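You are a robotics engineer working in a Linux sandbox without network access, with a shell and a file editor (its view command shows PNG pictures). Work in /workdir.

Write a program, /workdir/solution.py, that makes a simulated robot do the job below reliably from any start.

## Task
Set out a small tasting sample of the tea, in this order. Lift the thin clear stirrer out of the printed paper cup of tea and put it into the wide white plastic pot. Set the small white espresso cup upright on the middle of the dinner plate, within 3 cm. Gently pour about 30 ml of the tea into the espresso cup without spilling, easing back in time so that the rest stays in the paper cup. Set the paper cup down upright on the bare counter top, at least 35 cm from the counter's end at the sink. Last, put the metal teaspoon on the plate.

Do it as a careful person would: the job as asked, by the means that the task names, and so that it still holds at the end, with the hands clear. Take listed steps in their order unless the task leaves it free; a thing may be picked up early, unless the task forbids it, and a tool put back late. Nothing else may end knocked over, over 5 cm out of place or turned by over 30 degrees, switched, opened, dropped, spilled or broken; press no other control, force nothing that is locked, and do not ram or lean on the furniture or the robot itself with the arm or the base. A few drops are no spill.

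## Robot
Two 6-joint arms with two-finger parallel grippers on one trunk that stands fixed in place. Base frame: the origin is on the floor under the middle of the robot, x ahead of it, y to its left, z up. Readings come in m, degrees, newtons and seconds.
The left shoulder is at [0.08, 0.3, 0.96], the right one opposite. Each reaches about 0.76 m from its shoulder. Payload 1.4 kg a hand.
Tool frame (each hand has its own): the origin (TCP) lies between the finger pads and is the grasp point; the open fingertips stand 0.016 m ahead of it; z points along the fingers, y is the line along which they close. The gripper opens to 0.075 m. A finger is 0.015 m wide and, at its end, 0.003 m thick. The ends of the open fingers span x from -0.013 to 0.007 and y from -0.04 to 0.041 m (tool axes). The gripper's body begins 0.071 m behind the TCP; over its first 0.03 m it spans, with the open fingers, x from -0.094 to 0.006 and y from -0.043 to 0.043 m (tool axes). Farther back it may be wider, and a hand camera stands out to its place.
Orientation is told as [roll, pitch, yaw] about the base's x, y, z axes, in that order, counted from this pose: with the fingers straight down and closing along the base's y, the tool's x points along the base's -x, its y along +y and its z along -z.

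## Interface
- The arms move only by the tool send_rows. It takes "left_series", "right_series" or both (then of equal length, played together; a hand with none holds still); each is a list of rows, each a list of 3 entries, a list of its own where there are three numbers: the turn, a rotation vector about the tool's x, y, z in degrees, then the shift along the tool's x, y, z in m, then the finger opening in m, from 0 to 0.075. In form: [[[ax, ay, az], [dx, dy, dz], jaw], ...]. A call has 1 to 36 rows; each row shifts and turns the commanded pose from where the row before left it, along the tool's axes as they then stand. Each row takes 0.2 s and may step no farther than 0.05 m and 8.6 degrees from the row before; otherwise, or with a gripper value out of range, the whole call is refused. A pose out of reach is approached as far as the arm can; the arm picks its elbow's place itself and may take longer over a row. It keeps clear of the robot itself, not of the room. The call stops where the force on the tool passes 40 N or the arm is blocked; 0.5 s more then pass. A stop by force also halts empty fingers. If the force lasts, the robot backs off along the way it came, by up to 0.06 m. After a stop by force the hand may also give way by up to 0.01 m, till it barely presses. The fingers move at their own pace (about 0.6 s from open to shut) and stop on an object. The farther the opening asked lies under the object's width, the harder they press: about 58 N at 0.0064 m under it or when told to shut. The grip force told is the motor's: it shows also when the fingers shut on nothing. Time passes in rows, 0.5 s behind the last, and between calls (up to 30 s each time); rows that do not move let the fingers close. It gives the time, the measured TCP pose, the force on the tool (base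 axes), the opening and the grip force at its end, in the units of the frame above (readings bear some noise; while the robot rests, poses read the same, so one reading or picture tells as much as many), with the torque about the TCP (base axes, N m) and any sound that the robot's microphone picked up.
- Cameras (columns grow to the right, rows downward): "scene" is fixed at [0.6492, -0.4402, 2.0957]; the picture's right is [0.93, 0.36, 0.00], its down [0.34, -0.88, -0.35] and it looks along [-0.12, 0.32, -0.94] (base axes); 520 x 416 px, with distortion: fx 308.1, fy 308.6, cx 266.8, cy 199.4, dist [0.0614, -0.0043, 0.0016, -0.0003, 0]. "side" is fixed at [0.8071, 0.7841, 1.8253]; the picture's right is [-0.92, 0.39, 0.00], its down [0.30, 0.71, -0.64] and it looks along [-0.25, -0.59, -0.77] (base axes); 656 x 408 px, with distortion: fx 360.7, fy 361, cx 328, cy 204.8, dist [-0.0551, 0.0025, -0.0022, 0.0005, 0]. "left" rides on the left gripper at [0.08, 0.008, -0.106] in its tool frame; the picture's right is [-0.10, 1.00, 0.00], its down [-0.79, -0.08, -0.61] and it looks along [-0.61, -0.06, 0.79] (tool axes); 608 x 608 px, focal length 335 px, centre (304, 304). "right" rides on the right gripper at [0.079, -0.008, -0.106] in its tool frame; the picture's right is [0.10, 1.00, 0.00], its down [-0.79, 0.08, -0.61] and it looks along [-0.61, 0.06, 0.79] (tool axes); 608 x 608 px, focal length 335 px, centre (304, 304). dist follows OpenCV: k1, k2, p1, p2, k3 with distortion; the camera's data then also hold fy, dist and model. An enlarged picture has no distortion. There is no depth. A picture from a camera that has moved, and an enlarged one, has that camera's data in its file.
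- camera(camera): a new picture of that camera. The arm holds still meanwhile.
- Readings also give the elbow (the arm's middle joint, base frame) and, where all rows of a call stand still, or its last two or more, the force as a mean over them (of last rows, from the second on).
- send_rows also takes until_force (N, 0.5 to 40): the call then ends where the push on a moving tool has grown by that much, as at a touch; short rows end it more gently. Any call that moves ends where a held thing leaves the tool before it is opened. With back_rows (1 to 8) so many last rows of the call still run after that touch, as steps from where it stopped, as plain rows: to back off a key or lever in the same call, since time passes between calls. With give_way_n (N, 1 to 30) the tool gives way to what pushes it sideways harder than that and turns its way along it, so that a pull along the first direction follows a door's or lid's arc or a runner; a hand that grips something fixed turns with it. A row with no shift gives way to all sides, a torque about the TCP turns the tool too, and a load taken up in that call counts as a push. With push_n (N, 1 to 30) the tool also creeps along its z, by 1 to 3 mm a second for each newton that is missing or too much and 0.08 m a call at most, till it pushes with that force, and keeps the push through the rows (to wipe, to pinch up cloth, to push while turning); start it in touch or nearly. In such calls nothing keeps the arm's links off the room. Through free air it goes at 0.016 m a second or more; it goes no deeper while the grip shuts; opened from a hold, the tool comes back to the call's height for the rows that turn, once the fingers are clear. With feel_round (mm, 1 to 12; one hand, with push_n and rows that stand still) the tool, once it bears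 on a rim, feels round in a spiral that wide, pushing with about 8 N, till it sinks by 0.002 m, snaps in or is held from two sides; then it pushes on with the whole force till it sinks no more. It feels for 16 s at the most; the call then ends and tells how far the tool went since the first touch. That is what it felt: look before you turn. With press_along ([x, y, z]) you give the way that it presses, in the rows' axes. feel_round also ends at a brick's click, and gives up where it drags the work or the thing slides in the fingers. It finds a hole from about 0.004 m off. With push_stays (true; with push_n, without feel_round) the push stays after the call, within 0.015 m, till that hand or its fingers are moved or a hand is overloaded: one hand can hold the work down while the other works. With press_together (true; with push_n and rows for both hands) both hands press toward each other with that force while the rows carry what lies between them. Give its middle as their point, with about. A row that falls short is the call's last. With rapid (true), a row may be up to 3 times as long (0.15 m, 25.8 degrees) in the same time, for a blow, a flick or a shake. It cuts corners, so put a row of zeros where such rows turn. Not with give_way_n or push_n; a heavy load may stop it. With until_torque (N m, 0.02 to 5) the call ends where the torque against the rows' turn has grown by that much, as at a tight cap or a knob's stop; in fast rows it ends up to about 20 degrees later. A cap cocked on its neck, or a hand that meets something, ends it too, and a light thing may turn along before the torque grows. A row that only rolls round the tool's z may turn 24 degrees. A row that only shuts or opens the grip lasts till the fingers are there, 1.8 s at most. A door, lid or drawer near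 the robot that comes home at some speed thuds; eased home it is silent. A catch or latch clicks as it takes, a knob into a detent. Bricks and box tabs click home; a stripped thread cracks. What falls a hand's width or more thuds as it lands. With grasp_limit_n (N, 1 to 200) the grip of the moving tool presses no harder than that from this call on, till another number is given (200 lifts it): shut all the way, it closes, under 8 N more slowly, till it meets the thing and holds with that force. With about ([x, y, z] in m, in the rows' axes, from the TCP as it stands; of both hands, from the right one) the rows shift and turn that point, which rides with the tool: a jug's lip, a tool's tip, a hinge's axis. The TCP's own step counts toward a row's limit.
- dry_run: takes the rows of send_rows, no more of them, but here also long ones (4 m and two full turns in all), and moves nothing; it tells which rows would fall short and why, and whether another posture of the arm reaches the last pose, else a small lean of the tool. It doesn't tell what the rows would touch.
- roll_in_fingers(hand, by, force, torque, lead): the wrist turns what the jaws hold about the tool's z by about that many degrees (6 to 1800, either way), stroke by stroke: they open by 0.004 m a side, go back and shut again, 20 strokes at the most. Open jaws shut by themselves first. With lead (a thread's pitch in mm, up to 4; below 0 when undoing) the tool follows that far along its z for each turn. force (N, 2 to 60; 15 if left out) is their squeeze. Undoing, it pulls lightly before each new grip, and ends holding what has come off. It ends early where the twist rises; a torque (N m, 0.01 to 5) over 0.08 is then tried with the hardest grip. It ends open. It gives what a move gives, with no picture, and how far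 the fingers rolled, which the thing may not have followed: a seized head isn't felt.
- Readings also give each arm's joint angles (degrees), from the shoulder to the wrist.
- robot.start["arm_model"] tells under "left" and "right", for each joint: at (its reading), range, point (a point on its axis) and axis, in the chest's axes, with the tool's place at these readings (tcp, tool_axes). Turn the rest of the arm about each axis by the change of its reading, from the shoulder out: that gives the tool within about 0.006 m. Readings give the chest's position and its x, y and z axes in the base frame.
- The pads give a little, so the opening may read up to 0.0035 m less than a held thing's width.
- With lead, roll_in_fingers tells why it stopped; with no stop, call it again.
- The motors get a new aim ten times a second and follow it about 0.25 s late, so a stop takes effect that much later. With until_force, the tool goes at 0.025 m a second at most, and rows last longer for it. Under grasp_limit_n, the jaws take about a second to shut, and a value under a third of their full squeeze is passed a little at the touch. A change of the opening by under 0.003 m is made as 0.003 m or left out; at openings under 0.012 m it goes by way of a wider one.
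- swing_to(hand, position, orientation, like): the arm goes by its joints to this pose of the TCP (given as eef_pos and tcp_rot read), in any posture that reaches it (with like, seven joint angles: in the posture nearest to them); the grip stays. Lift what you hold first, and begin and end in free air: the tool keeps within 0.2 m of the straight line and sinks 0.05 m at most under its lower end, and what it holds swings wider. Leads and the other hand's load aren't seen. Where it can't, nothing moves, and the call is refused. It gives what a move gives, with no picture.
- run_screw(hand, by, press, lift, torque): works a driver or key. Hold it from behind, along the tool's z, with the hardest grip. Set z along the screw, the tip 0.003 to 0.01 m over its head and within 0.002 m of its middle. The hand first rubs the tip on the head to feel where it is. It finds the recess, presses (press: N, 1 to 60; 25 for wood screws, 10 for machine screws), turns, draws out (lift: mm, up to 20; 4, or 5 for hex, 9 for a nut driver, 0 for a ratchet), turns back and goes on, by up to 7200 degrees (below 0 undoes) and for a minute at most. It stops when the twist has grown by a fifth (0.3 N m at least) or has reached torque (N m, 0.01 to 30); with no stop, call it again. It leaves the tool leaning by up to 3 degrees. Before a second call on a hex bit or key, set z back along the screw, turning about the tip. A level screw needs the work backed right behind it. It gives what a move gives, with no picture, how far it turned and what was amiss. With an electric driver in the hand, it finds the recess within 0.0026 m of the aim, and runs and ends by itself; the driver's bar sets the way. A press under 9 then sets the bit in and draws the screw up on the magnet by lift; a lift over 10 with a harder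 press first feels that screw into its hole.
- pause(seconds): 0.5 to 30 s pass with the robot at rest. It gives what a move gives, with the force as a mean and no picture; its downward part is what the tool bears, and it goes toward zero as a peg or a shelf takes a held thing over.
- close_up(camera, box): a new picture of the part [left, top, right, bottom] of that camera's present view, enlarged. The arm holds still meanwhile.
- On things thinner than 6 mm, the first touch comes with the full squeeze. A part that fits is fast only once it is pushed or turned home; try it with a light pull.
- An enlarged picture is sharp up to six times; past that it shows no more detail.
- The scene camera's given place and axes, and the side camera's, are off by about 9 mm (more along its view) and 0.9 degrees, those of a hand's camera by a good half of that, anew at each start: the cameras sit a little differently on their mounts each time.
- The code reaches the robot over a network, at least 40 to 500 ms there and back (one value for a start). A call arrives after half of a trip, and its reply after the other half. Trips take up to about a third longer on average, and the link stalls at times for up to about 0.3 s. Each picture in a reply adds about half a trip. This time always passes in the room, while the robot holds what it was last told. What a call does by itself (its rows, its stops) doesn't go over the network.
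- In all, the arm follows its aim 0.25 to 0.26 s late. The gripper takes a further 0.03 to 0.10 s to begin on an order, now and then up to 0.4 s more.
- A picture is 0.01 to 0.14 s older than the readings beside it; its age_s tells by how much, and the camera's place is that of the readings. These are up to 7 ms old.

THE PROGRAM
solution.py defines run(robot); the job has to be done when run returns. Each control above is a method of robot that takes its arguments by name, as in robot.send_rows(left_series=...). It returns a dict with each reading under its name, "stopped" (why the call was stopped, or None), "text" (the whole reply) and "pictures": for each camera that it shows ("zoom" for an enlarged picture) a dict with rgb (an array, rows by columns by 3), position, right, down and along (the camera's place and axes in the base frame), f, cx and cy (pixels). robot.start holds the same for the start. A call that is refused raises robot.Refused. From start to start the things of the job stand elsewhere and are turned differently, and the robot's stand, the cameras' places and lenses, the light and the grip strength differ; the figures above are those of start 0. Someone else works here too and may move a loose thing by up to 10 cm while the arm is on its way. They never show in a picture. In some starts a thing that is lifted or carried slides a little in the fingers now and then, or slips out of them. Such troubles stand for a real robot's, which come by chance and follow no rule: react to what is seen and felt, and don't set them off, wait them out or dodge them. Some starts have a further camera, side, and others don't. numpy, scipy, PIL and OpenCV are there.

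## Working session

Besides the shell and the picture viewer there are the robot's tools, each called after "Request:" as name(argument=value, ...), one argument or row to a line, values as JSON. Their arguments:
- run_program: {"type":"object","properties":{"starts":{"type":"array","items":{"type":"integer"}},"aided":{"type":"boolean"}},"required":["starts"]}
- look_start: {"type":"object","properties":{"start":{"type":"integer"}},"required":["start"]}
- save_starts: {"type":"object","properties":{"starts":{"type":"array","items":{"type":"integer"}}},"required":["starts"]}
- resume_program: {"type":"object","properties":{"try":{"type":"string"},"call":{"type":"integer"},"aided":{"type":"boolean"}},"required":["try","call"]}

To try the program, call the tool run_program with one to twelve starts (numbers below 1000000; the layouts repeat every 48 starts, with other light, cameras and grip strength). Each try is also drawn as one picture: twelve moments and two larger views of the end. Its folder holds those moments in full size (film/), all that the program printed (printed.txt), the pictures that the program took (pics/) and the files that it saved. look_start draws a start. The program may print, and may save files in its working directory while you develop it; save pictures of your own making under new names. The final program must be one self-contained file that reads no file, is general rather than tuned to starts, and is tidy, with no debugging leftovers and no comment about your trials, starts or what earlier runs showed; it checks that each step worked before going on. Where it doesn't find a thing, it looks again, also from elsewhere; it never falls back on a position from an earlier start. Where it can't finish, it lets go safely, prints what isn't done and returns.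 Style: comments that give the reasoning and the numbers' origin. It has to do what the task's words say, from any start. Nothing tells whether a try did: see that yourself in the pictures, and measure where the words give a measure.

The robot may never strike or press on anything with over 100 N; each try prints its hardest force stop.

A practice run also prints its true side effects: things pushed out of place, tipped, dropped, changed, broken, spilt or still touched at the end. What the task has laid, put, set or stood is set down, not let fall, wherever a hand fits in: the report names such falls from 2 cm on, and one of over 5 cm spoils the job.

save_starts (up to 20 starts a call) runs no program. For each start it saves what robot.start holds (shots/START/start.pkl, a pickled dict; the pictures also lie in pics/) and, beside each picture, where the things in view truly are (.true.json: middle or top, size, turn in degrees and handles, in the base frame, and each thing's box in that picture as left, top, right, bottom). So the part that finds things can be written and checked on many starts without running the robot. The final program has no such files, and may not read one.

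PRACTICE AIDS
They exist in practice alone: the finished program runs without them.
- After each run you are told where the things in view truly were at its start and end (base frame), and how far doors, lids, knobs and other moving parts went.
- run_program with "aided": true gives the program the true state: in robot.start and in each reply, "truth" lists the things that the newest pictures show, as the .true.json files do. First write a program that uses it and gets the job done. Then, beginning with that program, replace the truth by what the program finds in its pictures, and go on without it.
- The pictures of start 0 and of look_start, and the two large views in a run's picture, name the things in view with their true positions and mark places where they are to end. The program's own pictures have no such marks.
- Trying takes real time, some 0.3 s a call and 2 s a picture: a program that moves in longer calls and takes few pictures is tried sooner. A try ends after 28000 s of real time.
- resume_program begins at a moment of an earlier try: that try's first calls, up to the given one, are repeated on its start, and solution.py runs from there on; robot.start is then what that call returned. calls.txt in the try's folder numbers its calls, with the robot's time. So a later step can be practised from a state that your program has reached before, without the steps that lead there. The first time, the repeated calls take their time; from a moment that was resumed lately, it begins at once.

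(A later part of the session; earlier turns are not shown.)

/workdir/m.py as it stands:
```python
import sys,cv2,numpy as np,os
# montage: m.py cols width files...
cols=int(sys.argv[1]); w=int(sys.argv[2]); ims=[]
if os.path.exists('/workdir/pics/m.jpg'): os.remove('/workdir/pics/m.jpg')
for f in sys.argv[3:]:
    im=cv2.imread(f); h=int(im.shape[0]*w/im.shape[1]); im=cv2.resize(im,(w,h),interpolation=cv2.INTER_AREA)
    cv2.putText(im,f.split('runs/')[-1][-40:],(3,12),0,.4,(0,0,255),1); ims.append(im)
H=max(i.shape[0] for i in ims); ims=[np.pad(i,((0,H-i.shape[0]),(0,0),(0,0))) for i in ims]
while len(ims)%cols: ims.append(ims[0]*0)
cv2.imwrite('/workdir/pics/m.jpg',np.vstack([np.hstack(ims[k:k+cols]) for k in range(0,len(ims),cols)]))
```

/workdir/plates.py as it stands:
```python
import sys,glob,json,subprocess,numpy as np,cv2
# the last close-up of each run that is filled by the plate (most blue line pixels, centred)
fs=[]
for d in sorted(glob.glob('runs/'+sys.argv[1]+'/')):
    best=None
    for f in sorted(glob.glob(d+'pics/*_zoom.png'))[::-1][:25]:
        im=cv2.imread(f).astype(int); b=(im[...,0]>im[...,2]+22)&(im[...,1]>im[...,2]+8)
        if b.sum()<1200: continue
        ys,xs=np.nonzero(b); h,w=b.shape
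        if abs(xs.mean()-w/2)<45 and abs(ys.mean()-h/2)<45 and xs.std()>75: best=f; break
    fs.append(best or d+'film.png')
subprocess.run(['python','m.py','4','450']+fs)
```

Request:
run_program(
  starts=[74944,173248,661913,483452,67027,10357,81635,92132,6039,76909,47973,91188],
)

```text
start 74944: the program ran to its end; ended at 314 s after 182 calls; force stops 0; side effects: none; picture: runs/058_start74944/film.png
truly, at the start (base frame, m): deli pot middle [0.663, -0.683, 0.881], turned 168.0 degrees; espresso cup middle [0.377, -0.465, 0.878], turned 83.0 degrees; dinner plate middle [0.709, -0.314, 0.862], turned 8.0 degrees; paper cup middle [0.55, -0.598, 0.894], turned -90.0 degrees; cooled counter top top [0.71, 0.45, 0.85], turned -90.0 degrees; teaspoon middle [0.393, -0.622, 0.857], turned 83.0 degrees; cooled counter defrost button middle [0.322, -0.641, 0.678], slid to -0.0 (shut 0.0, open 0.004); ham pack middle [0.43, 0.05, 0.855], turned -90.0 degrees; cooled counter standby button middle [0.322, -0.641, 0.663], slid to -0.0 (shut 0.0, open 0.004); mince portion middle [0.66, 0.27, 0.889], turned 67.0 degrees; mince portion middle [0.66, 0.37, 0.889], turned -174.0 degrees; mince portion middle [0.66, 0.17, 0.889], turned 56.0 degrees; prep board middle [0.71, 0.27, 0.859], turned -88.0 degrees; mince portion middle [0.76, 0.27, 0.889], turned -101.0 degrees; mince portion middle [0.76, 0.37, 0.889], turned 175.0 degrees
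truly, at the end (base frame, m): drink stirrer middle [0.671, -0.672, 0.892], turned 46.0 degrees; deli pot middle [0.663, -0.683, 0.881], turned 168.0 degrees; espresso cup middle [0.705, -0.311, 0.883], turned 160.0 degrees; dinner plate middle [0.709, -0.314, 0.862], turned 8.0 degrees; paper cup middle [0.579, -0.138, 0.894], turned -43.0 degrees; cooled counter top top [0.71, 0.45, 0.85], turned -90.0 degrees; teaspoon middle [0.695, -0.366, 0.868], turned 148.0 degrees; cooled counter defrost button middle [0.322, -0.641, 0.678], slid to -0.0 (shut 0.0, open 0.004); cooled counter standby button middle [0.322, -0.641, 0.663], slid to -0.0 (shut 0.0, open 0.004)
truly, parts that move: cooled counter defrost button slides from 0 (shut) to 4 (open) mm: -0 at the start, -0 to -0 on the way, -0 at the end; cooled counter standby button slides from 0 (shut) to 4 (open) mm: -0 at the start, -0 to -0 on the way, -0 at the end; burger press ram slides from 0 (shut) to 97 (open) mm: -0 at the start, -0 to -0 on the way, -0 at the end; burger press lever turns from 0 (shut) to 92 (open) degrees: -0 at the start, -0 to -0 on the way, -0 at the end; condenser panel turns from 0 (shut) to 95 (open) degrees: 0 at the start, 0 to 0 on the way, 0 at the end
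All done; the sample reads 29 ml.

start 173248: the program ran to its end; ended at 294 s after 201 calls; force stops 0; side effects: none; picture: runs/058_start173248/film.png
truly, at the start (base frame, m): deli pot middle [0.663, -0.683, 0.881], turned 168.0 degrees; espresso cup middle [0.377, -0.465, 0.878], turned 83.0 degrees; dinner plate middle [0.709, -0.314, 0.862], turned 8.0 degrees; paper cup middle [0.55, -0.598, 0.894], turned -90.0 degrees; cooled counter top top [0.71, 0.45, 0.85], turned -90.0 degrees; teaspoon middle [0.393, -0.622, 0.857], turned 83.0 degrees; cooled counter defrost button middle [0.322, -0.641, 0.678], slid to -0.0 (shut 0.0, open 0.004); cooled counter standby button middle [0.322, -0.641, 0.663], slid to -0.0 (shut 0.0, open 0.004); ham pack middle [0.43, 0.05, 0.855], turned -90.0 degrees; mince portion middle [0.66, 0.27, 0.889], turned 67.0 degrees; mince portion middle [0.66, 0.37, 0.889], turned -174.0 degrees; mince portion middle [0.66, 0.17, 0.889], turned 56.0 degrees; prep board middle [0.71, 0.27, 0.859], turned -88.0 degrees; mince portion middle [0.76, 0.27, 0.889], turned -101.0 degrees; mince portion middle [0.76, 0.37, 0.889], turned 175.0 degrees; portion scale tare button middle [0.626, 0.61, 0.914], slid to -0.0 (shut 0.0, open 0.002)
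truly, at the end (base frame, m): drink stirrer middle [0.67, -0.671, 0.89], turned -23.0 degrees; deli pot middle [0.663, -0.683, 0.881], turned 168.0 degrees; espresso cup middle [0.705, -0.312, 0.883], turned 163.0 degrees; dinner plate middle [0.709, -0.314, 0.862], turned 8.0 degrees; paper cup middle [0.569, -0.143, 0.894], turned -34.0 degrees; cooled counter top top [0.71, 0.45, 0.85], turned -90.0 degrees; teaspoon middle [0.706, -0.379, 0.869], turned 155.0 degrees; cooled counter defrost button middle [0.322, -0.641, 0.678], slid to -0.0 (shut 0.0, open 0.004)
truly, parts that move: cooled counter defrost button slides from 0 (shut) to 4 (open) mm: -0 at the start, -0 to -0 on the way, -0 at the end; cooled counter standby button slides from 0 (shut) to 4 (open) mm: -0 at the start, -0 to -0 on the way, -0 at the end; portion scale tare button slides from 0 (shut) to 2 (open) mm: -0 at the start, -0 to -0 on the way, -0 at the end; burger press ram slides from 0 (shut) to 97 (open) mm: -0 at the start, -0 to -0 on the way, -0 at the end; burger press lever turns from 0 (shut) to 92 (open) degrees: -0 at the start, -0 to -0 on the way, -0 at the end
While trying to put the stirrer into the pot: the paper cup is no longer where it was.
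All done; the sample reads 27 ml.

start 661913: the program ran to its end; ended at 342 s after 196 calls; force stops 0; side effects: none; picture: runs/058_start661913/film.png
truly, at the start (base frame, m): deli pot middle [0.659, -0.545, 0.881], turned -72.0 degrees; espresso cup middle [0.473, -0.336, 0.878], turned -159.0 degrees; dinner plate middle [0.771, -0.26, 0.862], turned 104.0 degrees; paper cup middle [0.55, -0.498, 0.894], turned -90.0 degrees; cooled counter top top [0.71, 0.55, 0.85], turned -90.0 degrees; teaspoon middle [0.459, -0.591, 0.857], turned 92.0 degrees; ham pack middle [0.43, 0.15, 0.855], turned -90.0 degrees; cooled counter defrost button middle [0.322, -0.541, 0.678], slid to -0.0 (shut 0.0, open 0.004); cooled counter standby button middle [0.322, -0.541, 0.663], slid to -0.0 (shut 0.0, open 0.004); mince portion middle [0.66, 0.27, 0.889], turned 56.0 degrees; mince portion middle [0.66, 0.37, 0.889], turned 67.0 degrees; mince portion middle [0.66, 0.47, 0.889], turned -174.0 degrees; prep board middle [0.71, 0.37, 0.859], turned -88.0 degrees; mince portion middle [0.76, 0.37, 0.889], turned -101.0 degrees; mince portion middle [0.76, 0.47, 0.889], turned 175.0 degrees
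truly, at the end (base frame, m): drink stirrer middle [0.662, -0.531, 0.891], turned -27.0 degrees; deli pot middle [0.659, -0.545, 0.881], turned -72.0 degrees; espresso cup middle [0.758, -0.26, 0.883], turned -169.0 degrees; dinner plate middle [0.771, -0.26, 0.862], turned 104.0 degrees; paper cup middle [0.582, -0.111, 0.894], turned -46.0 degrees; cooled counter top top [0.71, 0.55, 0.85], turned -90.0 degrees; teaspoon middle [0.755, -0.318, 0.868], turned 146.0 degrees
truly, parts that move: cooled counter defrost button slides from 0 (shut) to 4 (open) mm: -0 at the start, -0 to -0 on the way, -0 at the end; cooled counter standby button slides from 0 (shut) to 4 (open) mm: -0 at the start, -0 to -0 on the way, -0 at the end; burger press ram slides from 0 (shut) to 97 (open) mm: -0 at the start, -0 to -0 on the way, -0 at the end; burger press lever turns from 0 (shut) to 92 (open) degrees: -0 at the start, -0 to -0 on the way, -0 at the end
All done; the sample reads 30 ml.

start 483452: the program ran to its end; ended at 323 s after 214 calls; force stops 0; side effects: none; picture: runs/058_start483452/film.png
truly, at the start (base frame, m): drink stirrer middle [0.559, -0.405, 0.907], turned -92.0 degrees; deli pot middle [0.739, -0.528, 0.881], turned -77.0 degrees; espresso cup middle [0.462, -0.282, 0.878], turned -51.0 degrees; dinner plate middle [0.66, -0.23, 0.862], turned -90.0 degrees; paper cup middle [0.55, -0.398, 0.894], turned -90.0 degrees; cooled counter top top [0.71, 0.65, 0.85], turned -90.0 degrees; teaspoon middle [0.368, -0.532, 0.857], turned 113.0 degrees; ham pack middle [0.43, 0.25, 0.855], turned -90.0 degrees; mince portion middle [0.66, 0.37, 0.889], turned 56.0 degrees; cooled counter defrost button middle [0.322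, -0.441, 0.678], slid to -0.0 (shut 0.0, open 0.004); cooled counter standby button middle [0.322, -0.441, 0.663], slid to -0.0 (shut 0.0, open 0.004); mince portion middle [0.66, 0.47, 0.889], turned 67.0 degrees; prep board middle [0.71, 0.47, 0.859], turned -88.0 degrees; mince portion middle [0.66, 0.57, 0.889], turned -174.0 degrees; mince portion middle [0.76, 0.47, 0.889], turned -101.0 degrees; deep steel pan middle [0.592, -0.818, 0.94], turned -1.0 degrees
truly, at the end (base frame, m): drink stirrer middle [0.743, -0.514, 0.893], turned -98.0 degrees; deli pot middle [0.739, -0.528, 0.881], turned -77.0 degrees; espresso cup middle [0.673, -0.236, 0.883], turned -22.0 degrees; dinner plate middle [0.66, -0.23, 0.862], turned -90.0 degrees; paper cup middle [0.585, -0.02, 0.894], turned -45.0 degrees; cooled counter top top [0.71, 0.65, 0.85], turned -90.0 degrees; teaspoon middle [0.657, -0.298, 0.869], turned 165.0 degrees
truly, parts that move: cooled counter defrost button slides from 0 (shut) to 4 (open) mm: -0 at the start, -0 to -0 on the way, -0 at the end; cooled counter standby button slides from 0 (shut) to 4 (open) mm: -0 at the start, -0 to -0 on the way, -0 at the end; burger press ram slides from 0 (shut) to 97 (open) mm: -0 at the start, -0 to -0 on the way, -0 at the end; burger press lever turns from 0 (shut) to 92 (open) degrees: -0 at the start, -0 to -0 on the way, -0 at the end
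While trying to put the teaspoon on the plate: the teaspoon has slipped out of the fingers.
All done; the sample reads 29 ml.

start 67027: the program ran to its end; ended at 400 s after 207 calls; force stops 0; side effects: none; picture: runs/058_start67027/film.png
truly, at the start (base frame, m): drink stirrer middle [0.609, -0.055, 0.907], turned -92.0 degrees; deli pot middle [0.792, -0.178, 0.881], turned 83.0 degrees; espresso cup middle [0.482, 0.146, 0.878], turned -148.0 degrees; dinner plate middle [0.739, 0.239, 0.862], turned -32.0 degrees; paper cup middle [0.6, -0.048, 0.894], turned -90.0 degrees; teaspoon middle [0.484, -0.131, 0.857], turned -131.0 degrees; cooled counter defrost button middle [0.372, -0.091, 0.678], slid to -0.0 (shut 0.0, open 0.004); cooled counter standby button middle [0.372, -0.091, 0.663], slid to -0.0 (shut 0.0, open 0.004); ham pack middle [0.48, 0.6, 0.855], turned -90.0 degrees; deep steel pan middle [0.642, -0.468, 0.94], turned -1.0 degrees
truly, at the end (base frame, m): drink stirrer middle [0.789, -0.192, 0.891], turned 179.0 degrees; deli pot middle [0.792, -0.178, 0.881], turned 83.0 degrees; espresso cup middle [0.733, 0.238, 0.883], turned -166.0 degrees; dinner plate middle [0.739, 0.239, 0.862], turned -33.0 degrees; paper cup middle [0.683, 0.458, 0.894], turned -44.0 degrees; teaspoon middle [0.732, 0.302, 0.869], turned -152.0 degrees; ham pack middle [0.48, 0.6, 0.855], turned -90.0 degrees
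truly, parts that move: cooled counter defrost button slides from 0 (shut) to 4 (open) mm: -0 at the start, -0 to -0 on the way, -0 at the end; cooled counter standby button slides from 0 (shut) to 4 (open) mm: -0 at the start, -0 to -0 on the way, -0 at the end; burger press ram slides from 0 (shut) to 97 (open) mm: -0 at the start, -0 to -0 on the way, -0 at the end; burger press lever turns from 0 (shut) to 92 (open) degrees: -0 at the start, -0 to -0 on the way, -0 at the end; condenser panel turns from 0 (shut) to 95 (open) degrees: 0 at the start, 0 to 0 on the way, 0 at the end
All done; the sample reads 29 ml.

start 10357: the program ran to its end; ended at 273 s after 181 calls; force stops 0; side effects: none; picture: runs/058_start10357/film.png
truly, at the start (base frame, m): drink stirrer middle [0.559, -0.605, 0.907], turned -92.0 degrees; deli pot middle [0.541, -0.728, 0.881], turned -157.0 degrees; espresso cup middle [0.43, -0.485, 0.878], turned -80.0 degrees; dinner plate middle [0.667, -0.303, 0.862], turned 177.0 degrees; paper cup middle [0.55, -0.598, 0.894], turned -90.0 degrees; cooled counter top top [0.71, 0.45, 0.85], turned -90.0 degrees; teaspoon middle [0.429, -0.643, 0.857], turned 97.0 degrees; cooled counter defrost button middle [0.322, -0.641, 0.678], slid to -0.0 (shut 0.0, open 0.004); ham pack middle [0.43, 0.05, 0.855], turned -90.0 degrees; cooled counter standby button middle [0.322, -0.641, 0.663], slid to -0.0 (shut 0.0, open 0.004); mince portion middle [0.66, 0.27, 0.889], turned 67.0 degrees; mince portion middle [0.66, 0.37, 0.889], turned -174.0 degrees; mince portion middle [0.66, 0.17, 0.889], turned 56.0 degrees; prep board middle [0.71, 0.27, 0.859], turned -88.0 degrees; mince portion middle [0.76, 0.27, 0.889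], turned -101.0 degrees; mince portion middle [0.76, 0.37, 0.889], turned 175.0 degrees
truly, at the end (base frame, m): drink stirrer middle [0.536, -0.74, 0.891], turned -22.0 degrees; deli pot middle [0.542, -0.728, 0.881], turned -158.0 degrees; espresso cup middle [0.674, -0.306, 0.883], turned -29.0 degrees; dinner plate middle [0.667, -0.303, 0.862], turned 177.0 degrees; paper cup middle [0.609, -0.092, 0.894], turned -43.0 degrees; cooled counter top top [0.71, 0.45, 0.85], turned -90.0 degrees; teaspoon middle [0.652, -0.379, 0.876], turned 177.0 degrees; cooled counter defrost button middle [0.322, -0.641, 0.678], slid to -0.0 (shut 0.0, open 0.004)
truly, parts that move: cooled counter defrost button slides from 0 (shut) to 4 (open) mm: -0 at the start, -0 to -0 on the way, -0 at the end; cooled counter standby button slides from 0 (shut) to 4 (open) mm: -0 at the start, -0 to -0 on the way, -0 at the end; portion scale tare button slides from 0 (shut) to 2 (open) mm: -0 at the start, -0 to -0 on the way, -0 at the end; burger press ram slides from 0 (shut) to 97 (open) mm: -0 at the start, -0 to -0 on the way, -0 at the end; burger press lever turns from 0 (shut) to 92 (open) degrees: -0 at the start, -0 to -0 on the way, -0 at the end; condenser panel turns from 0 (shut) to 95 (open) degrees: 0 at the start, 0 to 0 on the way, 0 at the end
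All done; the sample reads 29 ml.

start 81635: the program ran to its end; ended at 273 s after 180 calls; force stops 0; side effects: none; picture: runs/058_start81635/film.png
truly, at the start (base frame, m): deli pot middle [0.686, -0.57, 0.881], turned -172.0 degrees; espresso cup middle [0.424, -0.244, 0.878], turned 40.0 degrees; dinner plate middle [0.683, -0.237, 0.862], turned -27.0 degrees; paper cup middle [0.55, -0.498, 0.894], turned -90.0 degrees; cooled counter top top [0.71, 0.55, 0.85], turned -90.0 degrees; teaspoon middle [0.425, -0.503, 0.857], turned -61.0 degrees; ham pack middle [0.43, 0.15, 0.855], turned -90.0 degrees; cooled counter defrost button middle [0.322, -0.541, 0.678], slid to -0.0 (shut 0.0, open 0.004); cooled counter standby button middle [0.322, -0.541, 0.663], slid to -0.0 (shut 0.0, open 0.004); mince portion middle [0.66, 0.27, 0.889], turned 56.0 degrees; mince portion middle [0.66, 0.37, 0.889], turned 67.0 degrees; mince portion middle [0.66, 0.47, 0.889], turned -174.0 degrees; prep board middle [0.71, 0.37, 0.859], turned -88.0 degrees; mince portion middle [0.76, 0.37, 0.889], turned -101.0 degrees; mince portion middle [0.76, 0.47, 0.889], turned 175.0 degrees
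truly, at the end (base frame, m): drink stirrer middle [0.688, -0.557, 0.89], turned -11.0 degrees; deli pot middle [0.686, -0.57, 0.881], turned -172.0 degrees; espresso cup middle [0.695, -0.231, 0.883], turned 24.0 degrees; dinner plate middle [0.683, -0.237, 0.862], turned -27.0 degrees; paper cup middle [0.516, -0.089, 0.894], turned -35.0 degrees; cooled counter top top [0.71, 0.55, 0.85], turned -90.0 degrees; teaspoon middle [0.67, -0.285, 0.867], turned 0.0 degrees
truly, parts that move: cooled counter defrost button slides from 0 (shut) to 4 (open) mm: -0 at the start, -0 to -0 on the way, -0 at the end; cooled counter standby button slides from 0 (shut) to 4 (open) mm: -0 at the start, -0 to -0 on the way, -0 at the end; burger press ram slides from 0 (shut) to 97 (open) mm: -0 at the start, -0 to -0 on the way, -0 at the end; burger press lever turns from 0 (shut) to 92 (open) degrees: -0 at the start, -0 to -0 on the way, -0 at the end
All done; the sample reads 29 ml.

start 92132: the program ran to its end; ended at 280 s after 200 calls; force stops 1, the hardest at 40 N; side effects: none; picture: runs/058_start92132/film.png
truly, at the start (base frame, m): drink stirrer middle [0.559, -0.405, 0.907], turned -92.0 degrees; deli pot middle [0.717, -0.422, 0.881], turned -104.0 degrees; espresso cup middle [0.429, -0.103, 0.878], turned 67.0 degrees; dinner plate middle [0.707, -0.165, 0.862], turned -163.0 degrees; paper cup middle [0.55, -0.398, 0.894], turned -90.0 degrees; cooled counter top top [0.71, 0.65, 0.85], turned -90.0 degrees; teaspoon middle [0.369, -0.454, 0.857], turned -3.0 degrees; ham pack middle [0.43, 0.25, 0.855], turned -90.0 degrees; cooled counter defrost button middle [0.322, -0.441, 0.678], slid to -0.0 (shut 0.0, open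 0.004); mince portion middle [0.66, 0.37, 0.889], turned 56.0 degrees; cooled counter standby button middle [0.322, -0.441, 0.663], slid to -0.0 (shut 0.0, open 0.004); mince portion middle [0.66, 0.47, 0.889], turned 67.0 degrees; prep board middle [0.71, 0.47, 0.859], turned -88.0 degrees; mince portion middle [0.66, 0.57, 0.889], turned -174.0 degrees; mince portion middle [0.76, 0.47, 0.889], turned -101.0 degrees; deep steel pan middle [0.592, -0.818, 0.94], turned -1.0 degrees
truly, at the end (base frame, m): drink stirrer middle [0.715, -0.435, 0.89], turned 171.0 degrees; deli pot middle [0.717, -0.422, 0.881], turned -104.0 degrees; espresso cup middle [0.713, -0.161, 0.883], turned 34.0 degrees; dinner plate middle [0.707, -0.165, 0.862], turned -163.0 degrees; paper cup middle [0.506, -0.034, 0.894], turned -52.0 degrees; cooled counter top top [0.71, 0.65, 0.85], turned -90.0 degrees; teaspoon middle [0.675, -0.107, 0.873], turned 38.0 degrees
truly, parts that move: cooled counter defrost button slides from 0 (shut) to 4 (open) mm: -0 at the start, -0 to -0 on the way, -0 at the end; cooled counter standby button slides from 0 (shut) to 4 (open) mm: -0 at the start, -0 to -0 on the way, -0 at the end; burger press ram slides from 0 (shut) to 97 (open) mm: -0 at the start, -0 to -0 on the way, -0 at the end; burger press lever turns from 0 (shut) to 92 (open) degrees: -0 at the start, -0 to -0 on the way, -0 at the end
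While trying to put the teaspoon on the plate: the fingers have missed the teaspoon.
All done; the sample reads 30 ml.

start 6039: the program ran to its end; ended at 298 s after 207 calls; force stops 0; side effects: none; picture: runs/058_start6039/film.png
truly, at the start (base frame, m): drink stirrer middle [0.559, -0.505, 0.907], turned -92.0 degrees; deli pot middle [0.512, -0.626, 0.881], turned 67.0 degrees; espresso cup middle [0.439, -0.245, 0.878], turned 175.0 degrees; dinner plate middle [0.683, -0.2, 0.862], turned 137.0 degrees; paper cup middle [0.55, -0.498, 0.894], turned -90.0 degrees; cooled counter top top [0.71, 0.55, 0.85], turned -90.0 degrees; teaspoon middle [0.35, -0.593, 0.857], turned -125.0 degrees; ham pack middle [0.43, 0.15, 0.855], turned -90.0 degrees; cooled counter defrost button middle [0.322, -0.541, 0.678], slid to -0.0 (shut 0.0, open 0.004); cooled counter standby button middle [0.322, -0.541, 0.663], slid to -0.0 (shut 0.0, open 0.004); mince portion middle [0.66, 0.27, 0.889], turned 56.0 degrees; mince portion middle [0.66, 0.37, 0.889], turned 67.0 degrees; mince portion middle [0.66, 0.47, 0.889], turned -174.0 degrees; prep board middle [0.71, 0.37, 0.859], turned -88.0 degrees; mince portion middle [0.76, 0.37, 0.889], turned -101.0 degrees; mince portion middle [0.76, 0.47, 0.889], turned 175.0 degrees
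truly, at the end (base frame, m): drink stirrer middle [0.516, -0.64, 0.891], turned 180.0 degrees; deli pot middle [0.512, -0.626, 0.881], turned 67.0 degrees; espresso cup middle [0.677, -0.2, 0.883], turned -175.0 degrees; dinner plate middle [0.683, -0.2, 0.862], turned 137.0 degrees; paper cup middle [0.496, -0.063, 0.894], turned -38.0 degrees; cooled counter top top [0.71, 0.55, 0.85], turned -90.0 degrees; teaspoon middle [0.662, -0.14, 0.869], turned -139.0 degrees
truly, parts that move: cooled counter defrost button slides from 0 (shut) to 4 (open) mm: -0 at the start, -0 to -0 on the way, -0 at the end; cooled counter standby button slides from 0 (shut) to 4 (open) mm: -0 at the start, -0 to -0 on the way, -0 at the end; burger press ram slides from 0 (shut) to 97 (open) mm: -0 at the start, -0 to -0 on the way, -0 at the end; burger press lever turns from 0 (shut) to 92 (open) degrees: -0 at the start, -0 to -0 on the way, -0 at the end; condenser panel turns from 0 (shut) to 95 (open) degrees: 0 at the start, 0 to 0 on the way, 0 at the end
While trying to put the teaspoon on the plate: the fingers have missed the teaspoon.
All done; the sample reads 29 ml.

start 76909: the program ran to its end; ended at 322 s after 190 calls; force stops 0; side effects: none; picture: runs/058_start76909/film.png
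truly, at the start (base frame, m): drink stirrer middle [0.559, -0.455, 0.907], turned -92.0 degrees; deli pot middle [0.514, -0.554, 0.881], turned 174.0 degrees; espresso cup middle [0.373, -0.221, 0.878], turned 42.0 degrees; dinner plate middle [0.69, -0.152, 0.862], turned -88.0 degrees; paper cup middle [0.55, -0.448, 0.894], turned -90.0 degrees; cooled counter top top [0.71, 0.6, 0.85], turned -90.0 degrees; teaspoon middle [0.38, -0.483, 0.857], turned -118.0 degrees; ham pack middle [0.43, 0.2, 0.855], turned -90.0 degrees; cooled counter defrost button middle [0.322, -0.491, 0.678], slid to -0.0 (shut 0.0, open 0.004); mince portion middle [0.66, 0.32, 0.889], turned 56.0 degrees; cooled counter standby button middle [0.322, -0.491, 0.663], slid to -0.0 (shut 0.0, open 0.004); mince portion middle [0.66, 0.42, 0.889], turned 67.0 degrees; prep board middle [0.71, 0.42, 0.859], turned -88.0 degrees; mince portion middle [0.66, 0.52, 0.889], turned -174.0 degrees; mince portion middle [0.76, 0.42, 0.889], turned -101.0 degrees; mince portion middle [0.76, 0.52, 0.889], turned 175.0 degrees
truly, at the end (base frame, m): drink stirrer middle [0.52, -0.566, 0.891], turned -150.0 degrees; deli pot middle [0.514, -0.554, 0.881], turned 174.0 degrees; espresso cup middle [0.701, -0.147, 0.883], turned 28.0 degrees; dinner plate middle [0.69, -0.152, 0.862], turned -88.0 degrees; paper cup middle [0.521, -0.019, 0.894], turned -44.0 degrees; cooled counter top top [0.71, 0.6, 0.85], turned -90.0 degrees; teaspoon middle [0.698, -0.218, 0.87], turned -20.0 degrees
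truly, parts that move: cooled counter defrost button slides from 0 (shut) to 4 (open) mm: -0 at the start, -0 to -0 on the way, -0 at the end; cooled counter standby button slides from 0 (shut) to 4 (open) mm: -0 at the start, -0 to -0 on the way, -0 at the end; burger press ram slides from 0 (shut) to 97 (open) mm: -0 at the start, -0 to -0 on the way, -0 at the end; burger press lever turns from 0 (shut) to 92 (open) degrees: -0 at the start, -0 to -0 on the way, -0 at the end; condenser panel turns from 0 (shut) to 95 (open) degrees: 0 at the start, 0 to 0 on the way, 0 at the end
All done; the sample reads 30 ml.

start 47973: the program ran to its end; ended at 285 s after 205 calls; force stops 0; side effects: none; picture: runs/058_start47973/film.png
truly, at the start (base frame, m): drink stirrer middle [0.559, -0.405, 0.907], turned -92.0 degrees; deli pot middle [0.721, -0.426, 0.881], turned -48.0 degrees; espresso cup middle [0.456, -0.123, 0.878], turned 89.0 degrees; dinner plate middle [0.729, -0.143, 0.862], turned -71.0 degrees; paper cup middle [0.55, -0.398, 0.894], turned -90.0 degrees; cooled counter top top [0.71, 0.65, 0.85], turned -90.0 degrees; teaspoon middle [0.364, -0.528, 0.857], turned 152.0 degrees; ham pack middle [0.43, 0.25, 0.855], turned -90.0 degrees; mince portion middle [0.66, 0.37, 0.889], turned 56.0 degrees; cooled counter defrost button middle [0.322, -0.441, 0.678], slid to -0.0 (shut 0.0, open 0.004); cooled counter standby button middle [0.322, -0.441, 0.663], slid to -0.0 (shut 0.0, open 0.004); mince portion middle [0.66, 0.47, 0.889], turned 67.0 degrees; prep board middle [0.71, 0.47, 0.859], turned -88.0 degrees; mince portion middle [0.66, 0.57, 0.889], turned -174.0 degrees; mince portion middle [0.76, 0.47, 0.889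], turned -101.0 degrees; deep steel pan middle [0.592, -0.818, 0.94], turned -1.0 degrees
truly, at the end (base frame, m): drink stirrer middle [0.716, -0.439, 0.891], turned -17.0 degrees; deli pot middle [0.721, -0.426, 0.881], turned -48.0 degrees; espresso cup middle [0.724, -0.14, 0.883], turned 43.0 degrees; dinner plate middle [0.729, -0.143, 0.862], turned -71.0 degrees; paper cup middle [0.525, -0.017, 0.894], turned -54.0 degrees; cooled counter top top [0.71, 0.65, 0.85], turned -90.0 degrees; teaspoon middle [0.694, -0.103, 0.868], turned -159.0 degrees
truly, parts that move: cooled counter defrost button slides from 0 (shut) to 4 (open) mm: -0 at the start, -0 to -0 on the way, -0 at the end; cooled counter standby button slides from 0 (shut) to 4 (open) mm: -0 at the start, -0 to -0 on the way, -0 at the end; burger press ram slides from 0 (shut) to 97 (open) mm: -0 at the start, -0 to -0 on the way, -0 at the end; burger press lever turns from 0 (shut) to 92 (open) degrees: -0 at the start, -0 to -0 on the way, -0 at the end
While trying to set the espresso cup on the plate: the espresso cup is no longer where it was.
All done; the sample reads 31 ml.

start 91188: the program ran to its end; ended at 281 s after 190 calls; force stops 0; side effects: none; picture: runs/058_start91188/film.png
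truly, at the start (base frame, m): drink stirrer middle [0.559, -0.405, 0.907], turned -92.0 degrees; deli pot middle [0.643, -0.548, 0.881], turned 158.0 degrees; espresso cup middle [0.346, -0.203, 0.878], turned -166.0 degrees; dinner plate middle [0.746, -0.161, 0.862], turned -20.0 degrees; paper cup middle [0.55, -0.398, 0.894], turned -90.0 degrees; cooled counter top top [0.71, 0.65, 0.85], turned -90.0 degrees; teaspoon middle [0.426, -0.402, 0.857], turned 179.0 degrees; ham pack middle [0.43, 0.25, 0.855], turned -90.0 degrees; mince portion middle [0.66, 0.37, 0.889], turned 56.0 degrees; cooled counter defrost button middle [0.322, -0.441, 0.678], slid to -0.0 (shut 0.0, open 0.004); mince portion middle [0.66, 0.47, 0.889], turned 67.0 degrees; cooled counter standby button middle [0.322, -0.441, 0.663], slid to -0.0 (shut 0.0, open 0.004); prep board middle [0.71, 0.47, 0.859], turned -88.0 degrees; mince portion middle [0.66, 0.57, 0.889], turned -174.0 degrees; mince portion middle [0.76, 0.47, 0.889], turned -101.0 degrees; deep steel pan middle [0.592, -0.818, 0.94], turned -1.0 degrees
truly, at the end (base frame, m): drink stirrer middle [0.637, -0.56, 0.891], turned -19.0 degrees; deli pot middle [0.643, -0.548, 0.881], turned 158.0 degrees; espresso cup middle [0.729, -0.165, 0.883], turned -160.0 degrees; dinner plate middle [0.746, -0.161, 0.862], turned -20.0 degrees; paper cup middle [0.603, 0.005, 0.894], turned -46.0 degrees; cooled counter top top [0.71, 0.65, 0.85], turned -90.0 degrees; teaspoon middle [0.71, -0.12, 0.868], turned -159.0 degrees
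truly, parts that move: cooled counter defrost button slides from 0 (shut) to 4 (open) mm: -0 at the start, -0 to -0 on the way, -0 at the end; cooled counter standby button slides from 0 (shut) to 4 (open) mm: -0 at the start, -0 to -0 on the way, -0 at the end; burger press ram slides from 0 (shut) to 97 (open) mm: -0 at the start, -0 to -0 on the way, -0 at the end; burger press lever turns from 0 (shut) to 92 (open) degrees: -0 at the start, -0 to -0 on the way, -0 at the end; condenser panel turns from 0 (shut) to 95 (open) degrees: 0 at the start, 0 to 0 on the way, 0 at the end
All done; the sample reads 30 ml.
```

```bash
cd /workdir && python plates.py '058_*' && cp pics/m.jpg pics/plates58.jpg; for s in 92132 6039; do echo == $s; cat runs/058_start$s/printed.txt | tail -5; tail -62 runs/058_start$s/calls.txt | tr '\n' ';'; echo; ls runs/058_start$s/pics/*.png | tail -42 | xargs -n1 basename | tr '\n' ' '; done
```

```text
== 92132
While trying to put the teaspoon on the plate: the fingers have missed the teaspoon.
All done; the sample reads 30 ml.
139 201.3 s send_rows;140 201.3 s camera;141 205.1 s send_rows;142 206.3 s send_rows;143 207.5 s send_rows;144 208.4 s send_rows;145 210.6 s send_rows;146 212.2 s send_rows;147 216.6 s send_rows;148 216.6 s close_up;149 216.8 s close_up;150 217.0 s close_up;151 217.1 s close_up;152 217.3 s close_up;153 217.6 s camera;154 222.0 s send_rows;155 222.1 s camera;156 224.2 s send_rows;157 224.3 s camera;158 225.7 s send_rows;159 227.9 s send_rows;160 229.0 s send_rows;161 230.2 s send_rows;162 231.4 s send_rows;163 233.1 s send_rows;164 233.9 s send_rows;165 235.7 s send_rows;166 237.2 s send_rows;167 240.2 s send_rows;168 240.3 s close_up;169 240.5 s close_up;170 240.6 s close_up;171 240.8 s close_up;172 241.0 s close_up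;173 241.2 s camera;174 245.8 s send_rows;175 245.8 s camera;176 248.2 s send_rows;177 248.2 s camera;178 250.6 s send_rows;179 251.8 s send_rows;180 253.0 s send_rows;181 254.1 s send_rows;182 257.6 s send_rows;183 259.4 s send_rows;184 262.7 s send_rows;185 262.8 s camera;186 264.6 s send_rows;187 264.7 s camera;188 266.4 s send_rows;189 268.3 s send_rows;190 269.5 s send_rows;191 270.5 s send_rows;192 272.2 s send_rows;193 273.6 s send_rows;194 278.6 s send_rows;195 278.7 s close_up;196 278.9 s close_up;197 279.0 s close_up;198 279.1 s close_up;199 279.3 s close_up;200 280.1 s camera;
112_zoom.png 116_right.png 118_right.png 121_right.png 126_right.png 129_right.png 131_right.png 139_zoom.png 140_zoom.png 142_left.png 143_zoom.png 148_right.png 150_right.png 157_zoom.png 158_zoom.png 161_left.png 162_zoom.png 166_right.png 175_zoom.png 176_zoom.png 177_zoom.png 178_zoom.png 179_zoom.png 180_scene.png 182_right.png 184_right.png 196_zoom.png 197_zoom.png 198_zoom.png 199_zoom.png 200_zoom.png 201_scene.png 203_right.png 205_right.png 214_right.png 216_right.png 225_zoom.png 226_zoom.png 227_zoom.png 228_zoom.png 229_zoom.png 230_scene.png == 6039
While trying to put the teaspoon on the plate: the fingers have missed the teaspoon.
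All done; the sample reads 29 ml.
146 219.4 s send_rows;147 221.0 s send_rows;148 225.4 s send_rows;149 225.5 s close_up;150 225.7 s close_up;151 225.9 s close_up;152 226.1 s close_up;153 226.4 s close_up;154 226.7 s camera;155 231.7 s send_rows;156 231.8 s camera;157 234.0 s send_rows;158 234.1 s camera;159 235.4 s send_rows;160 237.4 s send_rows;161 239.2 s send_rows;162 240.4 s send_rows;163 242.9 s send_rows;164 243.9 s send_rows;165 245.7 s send_rows;166 247.3 s send_rows;167 250.1 s send_rows;168 250.2 s close_up;169 250.4 s close_up;170 250.6 s close_up;171 250.8 s close_up;172 251.1 s close_up;173 251.4 s close_up;174 251.5 s close_up;175 251.7 s close_up;176 251.8 s close_up;177 255.8 s close_up;178 256.1 s close_up;179 256.4 s close_up;180 256.7 s camera;181 262.9 s send_rows;182 263.0 s camera;183 265.1 s send_rows;184 265.2 s camera;185 267.0 s send_rows;186 269.0 s send_rows;187 270.7 s send_rows;188 273.1 s send_rows;189 274.9 s send_rows;190 278.8 s send_rows;191 278.9 s camera;192 280.8 s send_rows;193 280.8 s camera;194 282.3 s send_rows;195 284.3 s send_rows;196 285.5 s send_rows;197 286.8 s send_rows;198 287.8 s send_rows;199 289.6 s send_rows;200 291.1 s send_rows;201 296.1 s send_rows;202 296.2 s close_up;203 296.4 s close_up;204 296.6 s close_up;205 296.8 s close_up;206 297.1 s close_up;207 297.6 s camera;
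139_zoom.png 140_zoom.png 142_left.png 143_zoom.png 148_right.png 150_right.png 157_zoom.png 159_zoom.png 161_left.png 162_zoom.png 166_right.png 176_zoom.png 177_zoom.png 178_zoom.png 179_zoom.png 180_zoom.png 181_scene.png 183_right.png 185_right.png 196_zoom.png 197_zoom.png 198_zoom.png 199_zoom.png 200_zoom.png 201_zoom.png 202_zoom.png 203_zoom.png 204_zoom.png 206_zoom.png 207_zoom.png 208_zoom.png 209_scene.png 211_right.png 213_right.png 221_right.png 223_right.png 233_zoom.png 234_zoom.png 235_zoom.png 236_zoom.png 237_zoom.png 238_scene.png 
```

View /workdir/pics/plates58.jpg

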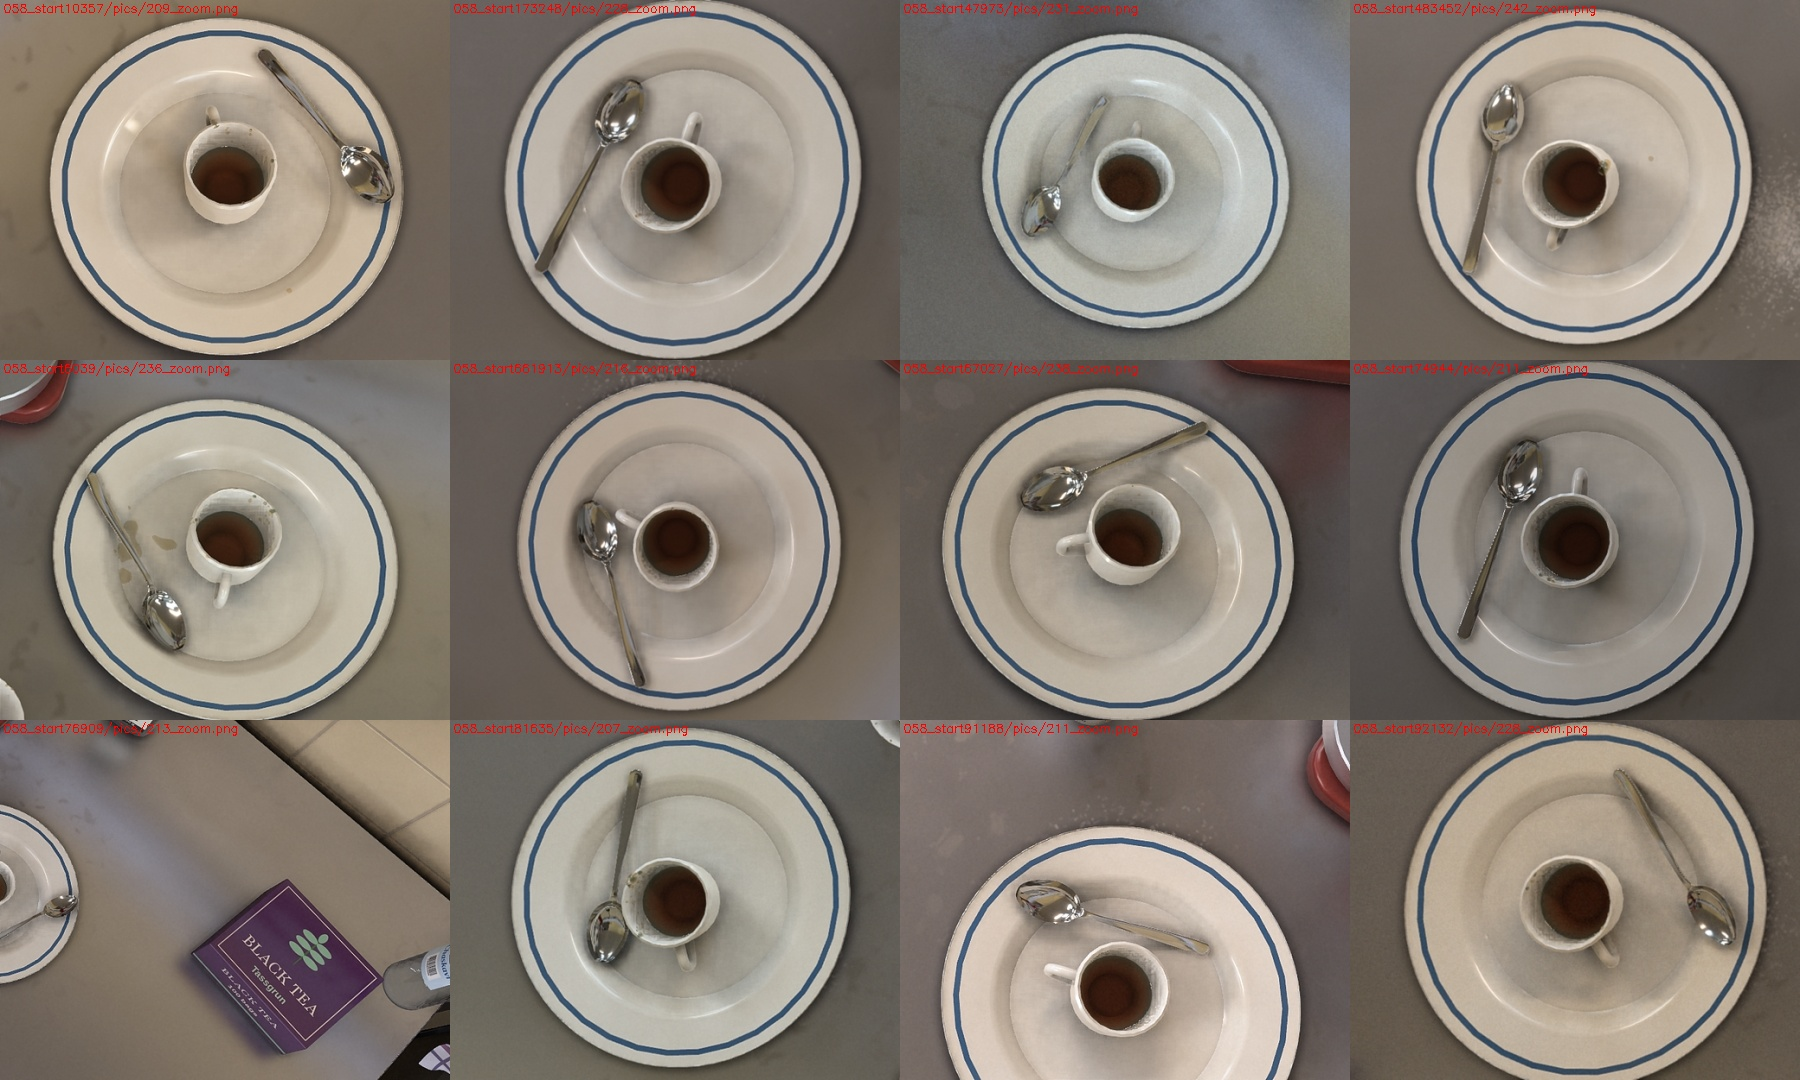

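```bash
cd /workdir && d=runs/058_start6039/pics; ls $d/*.png | xargs -n1 basename | sed -n '55,100p' | tr '\n' ' '; e=runs/058_start92132/pics; python m.py 4 450 $e/179_zoom.png $e/182_right.png $e/184_right.png $e/200_zoom.png $d/180_zoom.png $d/183_right.png $d/185_right.png $d/200_zoom.png $d/211_right.png $d/213_right.png $e/203_right.png $e/205_right.png
```

```text
106_zoom.png 107_scene.png 109_right.png 110_zoom.png 114_right.png 116_right.png 120_right.png 126_right.png 129_right.png 131_right.png 139_zoom.png 140_zoom.png 142_left.png 143_zoom.png 148_right.png 150_right.png 157_zoom.png 159_zoom.png 161_left.png 162_zoom.png 166_right.png 176_zoom.png 177_zoom.png 178_zoom.png 179_zoom.png 180_zoom.png 181_scene.png 183_right.png 185_right.png 196_zoom.png 197_zoom.png 198_zoom.png 199_zoom.png 200_zoom.png 201_zoom.png 202_zoom.png 203_zoom.png 204_zoom.png 206_zoom.png 207_zoom.png 208_zoom.png 209_scene.png 211_right.png 213_right.png 221_right.png 223_right.png 
```

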